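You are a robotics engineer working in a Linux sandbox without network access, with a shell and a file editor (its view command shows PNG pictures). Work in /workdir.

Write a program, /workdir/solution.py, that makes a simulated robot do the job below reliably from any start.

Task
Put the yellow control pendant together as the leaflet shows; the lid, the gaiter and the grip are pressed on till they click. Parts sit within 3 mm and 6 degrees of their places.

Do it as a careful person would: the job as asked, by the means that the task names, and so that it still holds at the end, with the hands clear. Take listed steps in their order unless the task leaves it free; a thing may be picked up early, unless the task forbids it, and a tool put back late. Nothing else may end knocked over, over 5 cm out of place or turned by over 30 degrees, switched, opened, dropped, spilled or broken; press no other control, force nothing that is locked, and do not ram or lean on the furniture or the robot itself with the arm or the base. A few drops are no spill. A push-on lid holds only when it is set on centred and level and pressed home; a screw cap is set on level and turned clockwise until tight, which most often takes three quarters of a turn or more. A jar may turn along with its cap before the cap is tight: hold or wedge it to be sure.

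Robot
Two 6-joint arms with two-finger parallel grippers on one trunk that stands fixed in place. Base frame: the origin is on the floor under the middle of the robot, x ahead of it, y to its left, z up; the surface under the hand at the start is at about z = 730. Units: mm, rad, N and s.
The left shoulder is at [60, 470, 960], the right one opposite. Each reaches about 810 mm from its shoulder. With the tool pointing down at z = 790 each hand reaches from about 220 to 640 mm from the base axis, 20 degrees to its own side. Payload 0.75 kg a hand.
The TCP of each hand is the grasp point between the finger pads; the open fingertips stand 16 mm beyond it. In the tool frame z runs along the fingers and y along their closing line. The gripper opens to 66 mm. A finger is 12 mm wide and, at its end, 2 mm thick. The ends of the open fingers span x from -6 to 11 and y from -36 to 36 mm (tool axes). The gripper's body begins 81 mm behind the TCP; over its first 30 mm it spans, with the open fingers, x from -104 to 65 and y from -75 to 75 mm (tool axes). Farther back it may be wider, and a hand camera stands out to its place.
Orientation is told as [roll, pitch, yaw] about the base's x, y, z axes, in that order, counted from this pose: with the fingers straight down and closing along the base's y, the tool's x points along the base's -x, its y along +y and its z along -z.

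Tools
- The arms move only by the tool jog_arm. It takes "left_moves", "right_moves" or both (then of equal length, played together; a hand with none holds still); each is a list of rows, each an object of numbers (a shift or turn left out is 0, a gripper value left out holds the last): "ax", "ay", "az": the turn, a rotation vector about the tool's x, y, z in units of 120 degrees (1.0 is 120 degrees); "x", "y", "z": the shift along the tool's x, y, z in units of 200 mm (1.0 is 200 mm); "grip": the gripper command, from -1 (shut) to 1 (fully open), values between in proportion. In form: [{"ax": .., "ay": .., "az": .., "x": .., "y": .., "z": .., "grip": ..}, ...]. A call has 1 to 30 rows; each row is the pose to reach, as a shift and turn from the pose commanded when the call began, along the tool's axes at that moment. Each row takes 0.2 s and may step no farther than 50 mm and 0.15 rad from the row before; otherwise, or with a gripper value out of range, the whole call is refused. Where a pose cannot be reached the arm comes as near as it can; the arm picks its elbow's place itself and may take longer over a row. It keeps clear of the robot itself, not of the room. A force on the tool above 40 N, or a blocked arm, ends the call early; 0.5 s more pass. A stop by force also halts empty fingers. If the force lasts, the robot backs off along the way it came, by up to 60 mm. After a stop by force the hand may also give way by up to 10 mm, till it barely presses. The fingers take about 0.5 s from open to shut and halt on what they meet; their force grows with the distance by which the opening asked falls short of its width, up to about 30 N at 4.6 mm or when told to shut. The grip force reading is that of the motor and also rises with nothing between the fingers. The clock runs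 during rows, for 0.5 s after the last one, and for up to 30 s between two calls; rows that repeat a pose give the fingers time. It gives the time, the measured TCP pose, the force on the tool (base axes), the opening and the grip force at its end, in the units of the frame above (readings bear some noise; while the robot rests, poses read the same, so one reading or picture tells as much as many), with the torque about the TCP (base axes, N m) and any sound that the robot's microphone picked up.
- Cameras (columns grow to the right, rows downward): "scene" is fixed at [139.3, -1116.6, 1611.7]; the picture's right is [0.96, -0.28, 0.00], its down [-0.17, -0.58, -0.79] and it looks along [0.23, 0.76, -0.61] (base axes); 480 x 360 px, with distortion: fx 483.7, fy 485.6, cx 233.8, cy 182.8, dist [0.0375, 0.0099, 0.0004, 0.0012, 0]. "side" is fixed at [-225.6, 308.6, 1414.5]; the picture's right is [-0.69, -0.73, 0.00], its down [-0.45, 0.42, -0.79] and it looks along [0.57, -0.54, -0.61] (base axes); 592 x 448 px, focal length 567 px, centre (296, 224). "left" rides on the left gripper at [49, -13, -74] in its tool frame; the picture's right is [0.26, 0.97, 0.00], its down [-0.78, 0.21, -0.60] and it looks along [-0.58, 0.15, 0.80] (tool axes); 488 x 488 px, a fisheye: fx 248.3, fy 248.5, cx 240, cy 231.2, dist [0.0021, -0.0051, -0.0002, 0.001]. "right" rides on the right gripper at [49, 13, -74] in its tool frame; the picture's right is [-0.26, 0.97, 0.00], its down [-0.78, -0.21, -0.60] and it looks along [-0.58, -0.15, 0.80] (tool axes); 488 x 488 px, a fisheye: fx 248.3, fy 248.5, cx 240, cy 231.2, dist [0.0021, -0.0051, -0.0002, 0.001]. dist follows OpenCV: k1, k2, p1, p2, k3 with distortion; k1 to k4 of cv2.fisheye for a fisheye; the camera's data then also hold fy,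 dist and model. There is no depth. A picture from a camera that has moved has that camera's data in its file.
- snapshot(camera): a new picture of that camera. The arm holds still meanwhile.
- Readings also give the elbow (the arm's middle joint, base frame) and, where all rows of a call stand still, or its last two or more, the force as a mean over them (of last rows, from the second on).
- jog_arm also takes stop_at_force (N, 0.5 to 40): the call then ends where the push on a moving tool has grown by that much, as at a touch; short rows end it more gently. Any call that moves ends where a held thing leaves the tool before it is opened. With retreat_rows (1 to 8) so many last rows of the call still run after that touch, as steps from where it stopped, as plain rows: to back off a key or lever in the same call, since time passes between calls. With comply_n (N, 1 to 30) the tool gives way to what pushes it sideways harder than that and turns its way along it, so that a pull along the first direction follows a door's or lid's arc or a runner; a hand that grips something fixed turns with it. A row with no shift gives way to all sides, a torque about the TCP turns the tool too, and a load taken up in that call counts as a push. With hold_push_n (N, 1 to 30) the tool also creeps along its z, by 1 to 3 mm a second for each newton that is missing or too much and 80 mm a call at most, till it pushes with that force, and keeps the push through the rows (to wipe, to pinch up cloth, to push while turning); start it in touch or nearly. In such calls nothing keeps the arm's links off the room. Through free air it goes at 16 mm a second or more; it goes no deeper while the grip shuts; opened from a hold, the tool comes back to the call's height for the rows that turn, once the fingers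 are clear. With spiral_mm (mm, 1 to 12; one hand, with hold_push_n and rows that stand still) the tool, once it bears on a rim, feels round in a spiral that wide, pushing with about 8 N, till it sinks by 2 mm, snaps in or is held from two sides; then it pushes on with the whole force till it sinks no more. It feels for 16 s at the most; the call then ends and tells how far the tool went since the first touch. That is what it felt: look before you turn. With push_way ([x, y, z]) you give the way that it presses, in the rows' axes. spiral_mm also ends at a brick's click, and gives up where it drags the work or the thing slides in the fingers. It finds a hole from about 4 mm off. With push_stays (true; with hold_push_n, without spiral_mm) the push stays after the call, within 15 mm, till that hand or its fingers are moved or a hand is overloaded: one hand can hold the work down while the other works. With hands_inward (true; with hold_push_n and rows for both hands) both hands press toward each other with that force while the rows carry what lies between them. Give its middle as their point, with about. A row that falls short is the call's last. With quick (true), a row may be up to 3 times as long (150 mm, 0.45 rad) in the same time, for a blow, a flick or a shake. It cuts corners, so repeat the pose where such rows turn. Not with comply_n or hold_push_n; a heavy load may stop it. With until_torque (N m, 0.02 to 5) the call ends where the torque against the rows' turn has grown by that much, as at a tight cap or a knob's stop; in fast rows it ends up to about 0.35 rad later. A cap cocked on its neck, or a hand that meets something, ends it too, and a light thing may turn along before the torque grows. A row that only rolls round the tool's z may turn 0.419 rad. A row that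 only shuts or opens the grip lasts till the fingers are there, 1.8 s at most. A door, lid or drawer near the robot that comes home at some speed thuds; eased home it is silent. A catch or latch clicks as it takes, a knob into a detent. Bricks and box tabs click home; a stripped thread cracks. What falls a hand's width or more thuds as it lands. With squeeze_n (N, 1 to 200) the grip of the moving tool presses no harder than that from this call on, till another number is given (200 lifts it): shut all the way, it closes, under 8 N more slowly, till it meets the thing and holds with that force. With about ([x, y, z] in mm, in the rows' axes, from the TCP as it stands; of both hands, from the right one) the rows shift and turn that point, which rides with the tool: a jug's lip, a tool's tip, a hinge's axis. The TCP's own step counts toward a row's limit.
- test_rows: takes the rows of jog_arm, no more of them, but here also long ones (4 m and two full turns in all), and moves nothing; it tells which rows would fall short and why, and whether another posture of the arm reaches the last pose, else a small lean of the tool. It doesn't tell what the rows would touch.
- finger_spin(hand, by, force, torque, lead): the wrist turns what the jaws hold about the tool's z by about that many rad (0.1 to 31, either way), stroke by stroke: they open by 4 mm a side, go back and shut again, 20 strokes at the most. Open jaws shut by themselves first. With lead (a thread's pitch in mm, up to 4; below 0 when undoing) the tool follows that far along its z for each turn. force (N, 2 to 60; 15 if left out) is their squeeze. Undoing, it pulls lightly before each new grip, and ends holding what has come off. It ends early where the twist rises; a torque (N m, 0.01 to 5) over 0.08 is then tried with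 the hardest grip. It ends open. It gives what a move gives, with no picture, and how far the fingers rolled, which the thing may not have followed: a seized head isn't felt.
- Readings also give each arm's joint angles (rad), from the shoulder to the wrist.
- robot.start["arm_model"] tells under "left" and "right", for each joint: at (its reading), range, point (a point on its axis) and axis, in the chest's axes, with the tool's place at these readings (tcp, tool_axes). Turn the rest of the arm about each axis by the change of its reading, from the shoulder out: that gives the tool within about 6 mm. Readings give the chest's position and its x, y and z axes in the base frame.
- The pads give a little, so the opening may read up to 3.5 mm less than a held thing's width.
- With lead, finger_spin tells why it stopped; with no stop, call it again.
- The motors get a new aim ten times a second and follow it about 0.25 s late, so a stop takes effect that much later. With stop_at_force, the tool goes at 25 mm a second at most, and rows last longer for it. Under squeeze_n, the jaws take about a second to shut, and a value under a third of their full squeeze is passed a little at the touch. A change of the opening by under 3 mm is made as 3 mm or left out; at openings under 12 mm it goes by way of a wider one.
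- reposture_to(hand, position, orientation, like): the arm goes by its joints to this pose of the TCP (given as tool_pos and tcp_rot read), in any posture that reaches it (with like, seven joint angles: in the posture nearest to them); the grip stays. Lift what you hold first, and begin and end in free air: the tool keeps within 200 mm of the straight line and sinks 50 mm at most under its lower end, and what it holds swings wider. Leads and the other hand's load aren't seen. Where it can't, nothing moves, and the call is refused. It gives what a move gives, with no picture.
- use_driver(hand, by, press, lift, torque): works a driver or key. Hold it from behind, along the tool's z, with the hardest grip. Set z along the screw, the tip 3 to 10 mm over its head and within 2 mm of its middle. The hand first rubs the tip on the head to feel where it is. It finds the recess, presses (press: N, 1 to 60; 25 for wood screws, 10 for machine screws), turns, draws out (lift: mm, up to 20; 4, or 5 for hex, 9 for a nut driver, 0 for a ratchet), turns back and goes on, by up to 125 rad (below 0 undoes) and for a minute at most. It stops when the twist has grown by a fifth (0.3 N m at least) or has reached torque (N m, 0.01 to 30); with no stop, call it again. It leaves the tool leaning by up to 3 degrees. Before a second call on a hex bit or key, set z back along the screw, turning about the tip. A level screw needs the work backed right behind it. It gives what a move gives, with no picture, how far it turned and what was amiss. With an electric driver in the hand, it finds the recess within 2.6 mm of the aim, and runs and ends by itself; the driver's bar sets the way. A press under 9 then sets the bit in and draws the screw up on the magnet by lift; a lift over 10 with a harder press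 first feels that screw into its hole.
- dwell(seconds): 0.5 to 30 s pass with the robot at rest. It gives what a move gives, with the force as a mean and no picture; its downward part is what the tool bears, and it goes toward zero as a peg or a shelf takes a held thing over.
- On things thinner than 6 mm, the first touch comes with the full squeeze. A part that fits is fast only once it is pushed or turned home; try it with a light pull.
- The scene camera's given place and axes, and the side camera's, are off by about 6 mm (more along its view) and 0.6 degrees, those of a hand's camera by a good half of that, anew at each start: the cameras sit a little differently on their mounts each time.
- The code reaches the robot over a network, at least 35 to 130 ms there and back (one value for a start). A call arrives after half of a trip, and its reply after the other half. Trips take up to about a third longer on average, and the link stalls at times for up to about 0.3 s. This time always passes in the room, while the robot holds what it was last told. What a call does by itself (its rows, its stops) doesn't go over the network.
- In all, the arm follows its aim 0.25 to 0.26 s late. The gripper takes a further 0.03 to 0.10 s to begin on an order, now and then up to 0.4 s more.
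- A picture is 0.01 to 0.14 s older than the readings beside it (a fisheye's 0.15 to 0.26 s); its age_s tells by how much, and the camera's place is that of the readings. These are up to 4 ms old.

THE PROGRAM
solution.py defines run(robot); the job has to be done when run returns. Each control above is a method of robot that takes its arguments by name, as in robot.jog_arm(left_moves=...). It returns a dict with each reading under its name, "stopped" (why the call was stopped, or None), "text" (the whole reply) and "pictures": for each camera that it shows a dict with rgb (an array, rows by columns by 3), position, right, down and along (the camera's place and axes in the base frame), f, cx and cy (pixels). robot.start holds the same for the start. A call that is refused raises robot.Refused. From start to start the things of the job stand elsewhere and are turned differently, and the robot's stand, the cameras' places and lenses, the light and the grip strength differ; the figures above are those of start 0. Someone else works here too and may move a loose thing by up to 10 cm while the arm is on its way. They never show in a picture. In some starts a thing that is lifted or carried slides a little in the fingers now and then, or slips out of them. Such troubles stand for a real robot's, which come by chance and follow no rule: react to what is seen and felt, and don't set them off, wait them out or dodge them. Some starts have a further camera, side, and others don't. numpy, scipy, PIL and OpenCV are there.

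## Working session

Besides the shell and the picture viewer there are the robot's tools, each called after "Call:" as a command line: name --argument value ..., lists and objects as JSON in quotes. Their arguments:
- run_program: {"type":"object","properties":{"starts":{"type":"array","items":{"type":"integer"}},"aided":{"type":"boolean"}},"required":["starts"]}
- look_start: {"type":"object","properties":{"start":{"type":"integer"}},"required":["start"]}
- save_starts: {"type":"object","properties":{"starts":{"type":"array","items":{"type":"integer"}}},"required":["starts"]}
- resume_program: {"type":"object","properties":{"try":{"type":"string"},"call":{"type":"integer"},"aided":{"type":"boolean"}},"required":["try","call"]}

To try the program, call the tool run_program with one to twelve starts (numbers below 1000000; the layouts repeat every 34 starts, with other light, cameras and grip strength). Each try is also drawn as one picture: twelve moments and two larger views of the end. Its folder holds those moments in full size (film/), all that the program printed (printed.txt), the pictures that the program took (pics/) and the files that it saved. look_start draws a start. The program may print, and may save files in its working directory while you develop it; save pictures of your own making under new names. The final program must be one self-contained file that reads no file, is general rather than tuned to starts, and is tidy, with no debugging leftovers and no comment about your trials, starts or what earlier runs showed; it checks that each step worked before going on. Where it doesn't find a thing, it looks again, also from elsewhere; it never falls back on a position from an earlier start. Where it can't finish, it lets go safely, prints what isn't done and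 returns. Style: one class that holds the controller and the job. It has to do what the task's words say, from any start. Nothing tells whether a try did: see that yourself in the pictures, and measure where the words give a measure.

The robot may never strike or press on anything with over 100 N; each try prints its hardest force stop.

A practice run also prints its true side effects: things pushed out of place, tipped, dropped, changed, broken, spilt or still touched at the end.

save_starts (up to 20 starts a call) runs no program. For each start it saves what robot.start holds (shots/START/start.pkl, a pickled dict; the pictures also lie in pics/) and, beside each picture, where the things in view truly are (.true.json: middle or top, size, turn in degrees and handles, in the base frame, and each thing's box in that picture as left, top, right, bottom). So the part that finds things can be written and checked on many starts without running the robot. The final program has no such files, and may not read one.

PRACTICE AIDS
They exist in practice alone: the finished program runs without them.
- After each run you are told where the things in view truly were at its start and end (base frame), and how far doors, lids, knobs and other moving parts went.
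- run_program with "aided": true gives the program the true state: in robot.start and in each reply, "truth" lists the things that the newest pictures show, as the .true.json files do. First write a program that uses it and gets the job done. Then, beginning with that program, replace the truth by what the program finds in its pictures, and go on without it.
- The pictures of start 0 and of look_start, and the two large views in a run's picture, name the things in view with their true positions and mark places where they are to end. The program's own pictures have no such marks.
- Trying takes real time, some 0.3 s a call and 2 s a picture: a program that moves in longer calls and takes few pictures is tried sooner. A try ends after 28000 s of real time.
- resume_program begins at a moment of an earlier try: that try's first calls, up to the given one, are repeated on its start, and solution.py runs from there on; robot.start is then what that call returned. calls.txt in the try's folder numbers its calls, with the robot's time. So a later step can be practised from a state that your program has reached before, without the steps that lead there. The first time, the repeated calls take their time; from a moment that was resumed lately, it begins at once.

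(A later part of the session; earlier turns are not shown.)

```bash
cd /workdir; ls; wc -l src/*
```

```text
__pycache__
base.py
big.py
build.py
cal_006_start9.pkl
case_fit.pkl
cmpload.py
det0.pkl
det1.pkl
dev_solution.py
droptest.py
dv.py
ed.py
eng.py
final.py
fit_case.py
fit_finger.py
fitparts.py
hv.py
kv.py
lg.sh
loadstat.py
mos.py
mount9.pkl
o0.txt
o1.txt
old_linkage.py
pics
pv.py
rs.sh
runs
shots
slides.py
slips.py
solution.py
src
src_b038
src_ctx3
src_ctx4
src_ctx5
src_ctx6
src_ctx8
src_ctx9
start0
survey_poses.pkl
sv.py
sv2.py
t1.py
t10.py
t11.py
t12.py
t13.py
t14.py
t15.py
t16.py
t17.py
t18.py
t19.py
t2.py
t20.py
t21.py
t22.py
t23.py
t24.py
t25.py
t26.py
t27.py
t28.py
t29.py
t3.py
t30.py
t31.py
t32.py
t4.py
t5.py
t5b.py
t6.py
t7.py
t8.py
t9.py
tab.py
tab.txt
truth_all.pkl
v
zoff.pkl
   311 src/a_geom.py
    31 src/b_pal.py
   263 src/c_vision.py
   111 src/d_arm.py
   270 src/e_shapes.py
   484 src/f_ctl.py
   123 src/g_plan.py
   320 src/h_job.py
  1913 total
```

```bash
cd /workdir; cat build.py; cat dev_solution.py; cat eng.py
```

```text
# build.py : src/*.py -> final.py without the dev notes
import ast,glob,re,sys
src=''.join(open(f).read() for f in sorted(glob.glob('/workdir/src/*.py')))
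out=[]
for l in src.splitlines():
    s=l.strip()
    if s.startswith('self.note(') or s.endswith('# dev'): continue
    out.append(l)
HEAD='''"""Puts the yellow control pendant together with two soft arms and their hand cameras.

The arms first learn their own errors from views of the case. Each part is then found by its colours and its edges, picked up,
seen again in the fingers, eased into its seat by feel, pressed home if it is one that clicks, and checked in a picture.
"""
'''
txt=HEAD+'\n'.join(out)+'\n\n\ndef run(robot):\n    PendantJob(robot).run()\n'
ast.parse(txt); assert 'self.note' not in txt and 'versus' not in txt
open('/workdir/final.py','w').write(txt)
tree=ast.parse(txt)
names=[n.id for n in ast.walk(tree) if isinstance(n,ast.Name) and isinstance(n.ctx,ast.Load)]+[n.attr for n in ast.walk(tree) if isinstance(n,ast.Attribute) and isinstance(n.ctx,ast.Load)]
used=set(names)
for n in ast.walk(tree):
    if isinstance(n,(ast.FunctionDef,ast.ClassDef)) and n.name not in used and not n.name.startswith('__') and n.name!='run': print('unused def',n.name)
    if isinstance(n,ast.FunctionDef):
        loads={m.id for m in ast.walk(n) if isinstance(m,ast.Name) and isinstance(m.ctx,ast.Load)}
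        for m in ast.walk(n):
            if isinstance(m,ast.Name) and isinstance(m.ctx,ast.Store) and m.id not in loads and m.id!='_': print('unused local',n.name,m.id)
        for a in n.args.args:
            if a.arg not in loads and a.arg!='self': print('unused arg',n.name,a.arg)
    if isinstance(n,ast.Attribute) and isinstance(n.ctx,ast.Store) and n.attr not in used: print('unused attr',n.attr)
    if isinstance(n,(ast.Import,ast.ImportFrom)):
        for a in n.names:
            if (a.asname or a.name) not in used: print('unused import',a.name)
for n in tree.body:
    if isinstance(n,ast.Assign):
        for m in ast.walk(n):
            if isinstance(m,ast.Name) and isinstance(m.ctx,ast.Store) and m.id not in used: print('unused const',m.id)
L=txt.splitlines(); print(len(L),'lines; >130:',sum(len(l)>130 for l in L),'>140:',[i+1 for i,l in enumerate(L) if len(l)>140])
import sys; sys.path.insert(0,'/workdir')
from eng import *
def run(robot): dev_run(robot)
import glob,time
_src=''.join(open(_f).read() for _f in sorted(glob.glob('/workdir/src/*.py')))
import os,linecache
_fn='/workdir/_all.py'; linecache.cache[_fn]=(len(_src),None,_src.splitlines(True),_fn)
exec(compile(_src,_fn,'exec'))
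np.set_printoptions(precision=2,suppress=True,linewidth=200)
def _fmt(a):
    if isinstance(a,(float,np.floating)): return '%.3g'%a if abs(a)<10 else '%.1f'%a
    return str(a)
import builtins
LOG=[None]
def tolog():
    LOG[0]=open('log.txt','w',buffering=1)
def log(*a,**k): builtins.print(*a,file=LOG[0],**k)
def print(*a,**k): log(*a,**k)
PendantJob.note=lambda self,*a: log('[%s]'%getattr(self,'reply',{}).get('time',0),*map(_fmt,a))
import dv,pickle
def wrap(angle, period=2*np.pi): return (angle+period/2)%period-period/2
def levelled(pose): return frame(pose[:3,3],yaw=heading(pose))
def draw(pic,items,s=2,scene=(),gam=0.8,box=None):
    im=np.clip(255*(dv.up(pic.rgb,s).clip(0,255)/255.)**gam,0,255).astype(np.uint8)
    for k,(sol,T) in enumerate(items):
        o=Outline(pic,sol,T,[x for j,x in enumerate(items) if j!=k]+list(scene))
        if not len(o.points): continue
        o.search(T,1.5); m=o.misses(T)
        for u,mm,w in zip(o.pixels,m,o.quality):
            cv2.circle(im,(int(round(((u[0]+.5)*s-.5)*8)),int(round(((u[1]+.5)*s-.5)*8))),7,(0,255,0) if abs(mm)<0.8 and w>0.3 else (255,0,255),-1,cv2.LINE_AA,3)
    if box is not None: im=im[box[1]*s:box[3]*s,box[0]*s:box[2]*s]
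    return im[::-1,::-1] if pic.fisheye else im
def tpose(t): return frame([t['centre'][0],t['centre'][1],t['foot_top_z'][0]],yaw=np.radians(t['yaw']))
def thing(e,n,i=0): return [t for t in e if t['name']==n][i]
def simple_mask(pic):
    d=(pic.rgb.max(2)<62).astype(np.uint8)
    d=cv2.morphologyEx(d,cv2.MORPH_OPEN,np.ones((5,5)))
    n,l=cv2.connectedComponents(d); m=(l==l[2,2])|(l==l[485,2])|(l==l[485,485])|(l==l[2,485])
    return cv2.dilate(m.astype(np.uint8),np.ones((5,5)))
def multifit(model,par,free,views,rounds=(4,3,2,1.5,1.5),spread=(5,5,5,.1,.1,.1),verbose=True):
    """views: list of [pic,pose,scene]; fits the poses and the model's free dims."""
    par=dict(par)
    for reach in rounds:
        sol=model(**par); H=np.zeros((len(free),)*2); g=np.zeros(len(free)); ag=[]
        for v in views:
            pic,T,scene=v[:3]
            T,a,inf=fit_shape(pic,sol,T,spread,scene,reaches=(reach,)); v[1]=T; ag.append(a)
            if not free: continue
            o=Outline(pic,sol,T,scene)
            if len(o.points)<8: continue
            o.search(T,reach); m=o.misses(T)
            w=o.weight/(1+(m/max(.5,reach/4))**2)**2
            J=np.stack([(o.misses(T@step(n))-m)/n.sum() for n in np.diag([.02]*3+[2e-4]*3)],1)
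            eye=apply(inverse(T),pic.pose[:3,3]); K=[]
            from scipy.spatial import cKDTree
            def allp(sl):
                out=[]
                for s0,s1 in zip(sol,sl):
                    e=s1.edges(eye,0.1); out+= [x[0] for x in e]
                return np.vstack(out)
            P0=allp(sol); t0=cKDTree(P0); q0=P0[t0.query(o.points)[1]]
            def pr(P): return np.sum(pic.project(apply(T,P))*o.across,1)
            for f in free:
                p2=dict(par); p2[f]+=0.25; P1=allp(model(**p2)); q1=P1[cKDTree(P1).query(q0)[1]]
                K.append((pr(q1)-pr(q0))/0.25)
            K=np.array(K).T; K[np.abs(K)<0.15]=0
            A=J.T@(w[:,None]*J)+np.diag(np.array(spread,float)**-2.)*.8; B=J.T@(w[:,None]*K)
            H+=K.T@(w[:,None]*K)-B.T@np.linalg.solve(A,B); g+=K.T@(w*m)-B.T@np.linalg.solve(A,J.T@(w*m))
        if free:
            d=-np.linalg.solve(H+np.eye(len(free))*1,g); sd=np.sqrt(np.diag(np.linalg.inv(H+np.eye(len(free))*1)))
            for f,x in zip(free,d): par[f]+=float(np.clip(x,-1.5,1.5))
        if verbose: print(reach,'agree %.2f'%np.mean(ag),{f:round(par[f],2) for f in free})
    if free and verbose: print('sd',dict(zip(free,sd.round(2).tolist())))
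    return par
def aspic(d):
    p=Picture.__new__(Picture); p.__dict__=dict(d); p.rgb=p.rgb.astype(np.float32); return p
def gam(im,g=.75,top=255.): return np.clip(255*(np.clip(im,0,255)/top)**g,0,255).astype(np.uint8)
def crop(p,P,half,size=300,img=None,s=1):
    u=p.project(np.array(P,float)); r=max(8,half*p.focal[0]/norm(P-p.pose[:3,3]))
    k=size/(2*r); M=np.array([[-k,0,size/2+k*u[0]],[0,-k,size/2+k*u[1]]])
    return cv2.warpAffine(gam(p.rgb),M,(size,size),flags=cv2.INTER_CUBIC),M
def show(p,items,P,half,size=300,scene=()):
    im,M=crop(p,P,half,size)
    for k,(sol,T) in enumerate(items):
        o=Outline(p,sol,T,[x for j,x in enumerate(items) if j!=k]+list(scene),spacing=2)
        if not len(o.points): continue
        o.search(T,1.5); m=o.misses(T)
        for u,mm,w in zip(o.pixels@M[:,:2].T+M[:,2],m,o.quality):
            cv2.circle(im,(int(u[0]*8),int(u[1]*8)),8,(0,255,0) if abs(mm)<0.8 and w>0.3 else (255,0,255),-1,cv2.LINE_AA,3)
    return im
NAMES={'slot grommet':GROMMET,'damper ring':DAMPER,'joystick board':BOARD,'rubber keypad':KEYPAD,'lid gasket':GASKET,'pendant lid':LID,'stick gaiter':GAITER,'clamp collar':COLLAR,'stick grip':GRIP,'pendant case':CASE,'wooden board rest':REST,'pendant leaflet':LEAFLET}
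def fill(J,tr):
    for t in tr:
        if t['name'] in NAMES:
            for th in J.things:
                if th.kind is NAMES[t['name']] and th.pose is None: th.pose=tpose(t); break
class Spy:
    """counts calls, prints sounds, stops and truth changes"""
    def __init__(s,robot,n=0): s.robot=robot; s.start=robot.start; s.Refused=robot.Refused; s.n=n; s.pics=0; s.last={}; s.truth=robot.start.get('truth')
    def __getattr__(s,name):
        f=getattr(s.robot,name)
        def g(**k):
            s.n+=1; r=f(**k)
            if r.get('stopped'): print('   STOP',s.n,r['stopped'])
            for l in r.get('text','').splitlines():
                if re.search('sound|click|thud|heard|microph',l,re.I): print('   SOUND',s.n,l[:200])
            for h in ('left','right'):
                w=r.get(h+'_grip_width')
                if w is not None and name=='jog_arm' and 'grip' not in (k.get(h+'_moves') or [{}])[0] and abs(w-s.last.get(h,w))>.3: print('   WIDTH',s.n,h,s.last[h],'->',w,r[h+'_grasp_force'],'t',r['time'])
                if w is not None: s.last[h]=w
            if name=='snapshot':
                s.pics+=1
                if r.get('truth'): s.truth=r['truth']
            return r
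        return g
import re
def true_seats(J,names=None):
    tr=J.robot.truth
    if not tr: return
    try: J.robot.case=tpose(thing(tr,'pendant case'))
    except Exception: pass
    for t in tr:
        if t['name'] in NAMES and NAMES[t['name']].grasps and (names is None or NAMES[t['name']] in names):
            print('   TRUE',t['name'],apply(inverse(J.robot.case),t['centre']),'yaw',wrap(t['yaw']-np.degrees(heading(J.robot.case)),360),'tilt',t['tilt'],t['foot_top_z'])
def checkpoint(J,name):
    r=J.robot; J.robot=None
    for t in J.things: t.kind=t.kind.name
    pickle.dump((J,r.n),open(f'ck_{name}.pkl','wb')); KINDS={k.name:k for k in NAMES.values()}
    for t in J.things: t.kind=KINDS[t.kind]
    J.robot=r; print('CHECKPOINT',name,'call',r.n)
def restore(robot,f):
    J,n=pickle.load(open(f,'rb')); KINDS={k.name:k for k in NAMES.values()}
    for t in J.things: t.kind=KINDS[t.kind]
    J.robot=Spy(robot,n); return J
_fit=fit_shape; _count=[0]
def overlays(on=True):
    def fit(picture,solids,guess,spread,scene=(),*a,**k):
        r=_fit(picture,solids,guess,spread,scene,*a,**k)
        if picture.fisheye:
            P=apply(r[0],np.mean([s.middle for s in solids],0)); half=max(22,1.15*max(norm(apply(r[0],s.middle)-P)+s.radius*.8 for s in solids))
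            im=show(picture,[(solids,r[0])],P,min(half,norm(P-picture.pose[:3,3])*.85),330,scene); _count[0]+=1
            cv2.putText(im,'%d: %.2f'%(_count[0],r[1]),(4,16),0,.5,(255,255,255),1); dv.save('f%03d.jpg'%_count[0],im); print('  fit#%d'%_count[0],end=' ')
        return r
    globals()['fit_shape']=fit if on else _fit

def axes(az,tilt,yaw): return about_z(az)@about_y(-tilt)@about_z(yaw-az)@TOOL_DOWN

def versus(J,th,pose=None):
    """truth beside an estimate (pose given) or in the case's frame"""
    tr=getattr(J.robot,'known',None)
    if not tr: return ''
    c=[t for k,t in tr.items() if NAMES.get(t['name']) is th.kind]
    if not c: return 'no truth'
    if pose is not None:
        P=apply(pose,[0,0,th.kind.height/2]); t=min(c,key=lambda t:norm(P-t['centre']))
        return 'err %s yaw %.0f tilt %d/%d'%(np.round(P-t['centre']),wrap(np.degrees(heading(pose))-t['yaw'],360/th.kind.symmetry if th.kind is not CASE else 360),np.degrees(lean(pose)),t['tilt'])
    C=[t for t in tr.values() if t['name']=='pendant case']
    if not C: return 'no case'
    C=tpose(C[0]); G=(inverse(J.case.pose)@th.goal)[:3,3]+[0,0,th.kind.height/2]
    t=min(c,key=lambda t:norm(apply(inverse(C),t['centre'])-G))
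    return 'TRUE %s yaw %.0f tilt %d at %s'%(np.round(apply(inverse(C),t['centre'])-G,1),wrap(t['yaw']-np.degrees(heading(C)),360/th.kind.symmetry),t['tilt'],t['centre'])
PendantJob.versus=versus
class Spy2(Spy):
    def __init__(s,robot,n=0):
        Spy.__init__(s,robot,n); s.known={}; s.learn(robot.start.get('truth'))
    def learn(s,tr):
        used=set()
        for t in sorted(tr or [],key=lambda t:min([norm(np.subtract(t['centre'],u['centre'])) for u in s.known.values() if u['name']==t['name']] or [0])):
            if t['name'] not in NAMES: continue
            keys=[k for k,u in s.known.items() if u['name']==t['name'] and k not in used]
            k=min(keys,key=lambda k:norm(np.subtract(t['centre'],s.known[k]['centre'])),default=None)
            twin=t['name'] in('slot grommet','damper ring') and sum(u['name']==t['name'] for u in s.known.values())<2
            if k is None or twin and norm(np.subtract(t['centre'],s.known[k]['centre']))>3: k=len(s.known)
            else:
                u=s.known[k]; J=getattr(s,'job',None); held=J and any(a.load and NAMES[t['name']] is a.load.thing.kind for a in J.arms)
                if not held and (norm(np.subtract(t['centre'],u['centre']))>2.5 or abs(t['tilt']-u['tilt'])>3): print('   MOVED',t['name'],u['centre'],u['yaw'],u['tilt'],'->',t['centre'],t['yaw'],t['tilt'])
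            s.known[k]=t; used.add(k)
    def __getattr__(s,name):
        if name in('job','known'): raise AttributeError(name)
        g=Spy.__getattr__(s,name)
        def h(**k):
            r=g(**k)
            if name=='snapshot':
                s.learn(r.get('truth')); print('   pic',s.pics,'call',s.n)
            return r
        return h
def checkpoint(J,name):
    r=J.robot; J.robot=None; reply=J.reply; J.reply={'time':reply['time']}; T=set(J.things+J.parts)
    for t in T: t.kind=t.kind.name
    pickle.dump((J,r.n,r.known),open(f'ck_{name}.pkl','wb')); KINDS={k.name:k for k in NAMES.values()}
    for t in T: t.kind=KINDS[t.kind]
    J.robot=r; J.reply=reply; print('CHECKPOINT',name,'call',r.n)
def restore(robot,f):
    J,n,known=pickle.load(open(f,'rb')); KINDS={k.name:k for k in NAMES.values()}
    for t in set(J.things+J.parts):
        t.lost_at=np.array([300,-30,730.]) if t.__dict__.get('lost_at') is None else t.lost_at; t.__dict__.setdefault('deeper',0.); t.kind=KINDS[t.kind]; t.holds=Thing(t.kind).holds
        if t is not J.case: t.solids=list(t.kind.solids)
    J.robot=Spy2(robot,n); J.robot.known=known; J.robot.job=J; return J
def dev_run(robot,resume=None,stop=99):
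    import traceback
    tolog()
    if resume: J=restore(robot,resume); J.get_ready=lambda:None
    else: J=PendantJob(Spy2(robot)); J.robot.job=J
    cls=PendantJob; fit=cls.fit; look=cls.look; K=[0]
    def fit2(s,th):
        if th not in s.things: return
        i=s.parts.index(th); g=s.__dict__.pop('get_ready',None); checkpoint(s,i)
        if i>=stop: raise Trouble('dev stop')
        print('=====',i,th.kind.name,'cpu %.0f'%time.process_time()); return fit(s,th)
    def look2(s,arm):
        p=look(s,arm); K[0]+=1
        d=dict(p.__dict__); d['rgb']=cv2.imencode('.png',p.rgb.astype(np.uint8))[1]; d['hidden']=np.packbits(p.hidden)
        pickle.dump(dict(pic=d,tool=arm.pose,side=arm.side,opening=arm.opening,load=arm.load and (arm.load.thing.kind.name,arm.load.pose),
             things=[(t.kind.name,t.pose) for t in s.things],placed=[(t.kind.name,t.goal) for t in s.parts if t not in s.things],truth=list(s.robot.known.values())),open('p%03d.pkl'%s.robot.pics,'wb'))
        return p
    cls.fit=fit2; cls.look=look2
    try: J.run()
    except Exception: print(traceback.format_exc()); builtins.print('CRASH',traceback.format_exc()[-300:])
    L=open('log.txt').read().splitlines()
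    builtins.print('\n'.join(l.split(' TRUE')[0][:100].replace('TROUBLE ','') for l in L if re.search('TROUBLE|Stopped|put together|withdrawing',l))[:420],'cpu %.0f'%time.process_time())
def loadp(run,i):
    d=sorted(glob.glob(f'/workdir/runs/{run}*'))[-1]; D=pickle.load(open(f'{d}/p{i:03d}.pkl','rb')); q=D['pic']
    q['rgb']=cv2.imdecode(q['rgb'],1); q['hidden']=np.unpackbits(q['hidden']).reshape(488,488); D['pic']=aspic(q); return D
KINDS={k.name:k for k in NAMES.values()}
```

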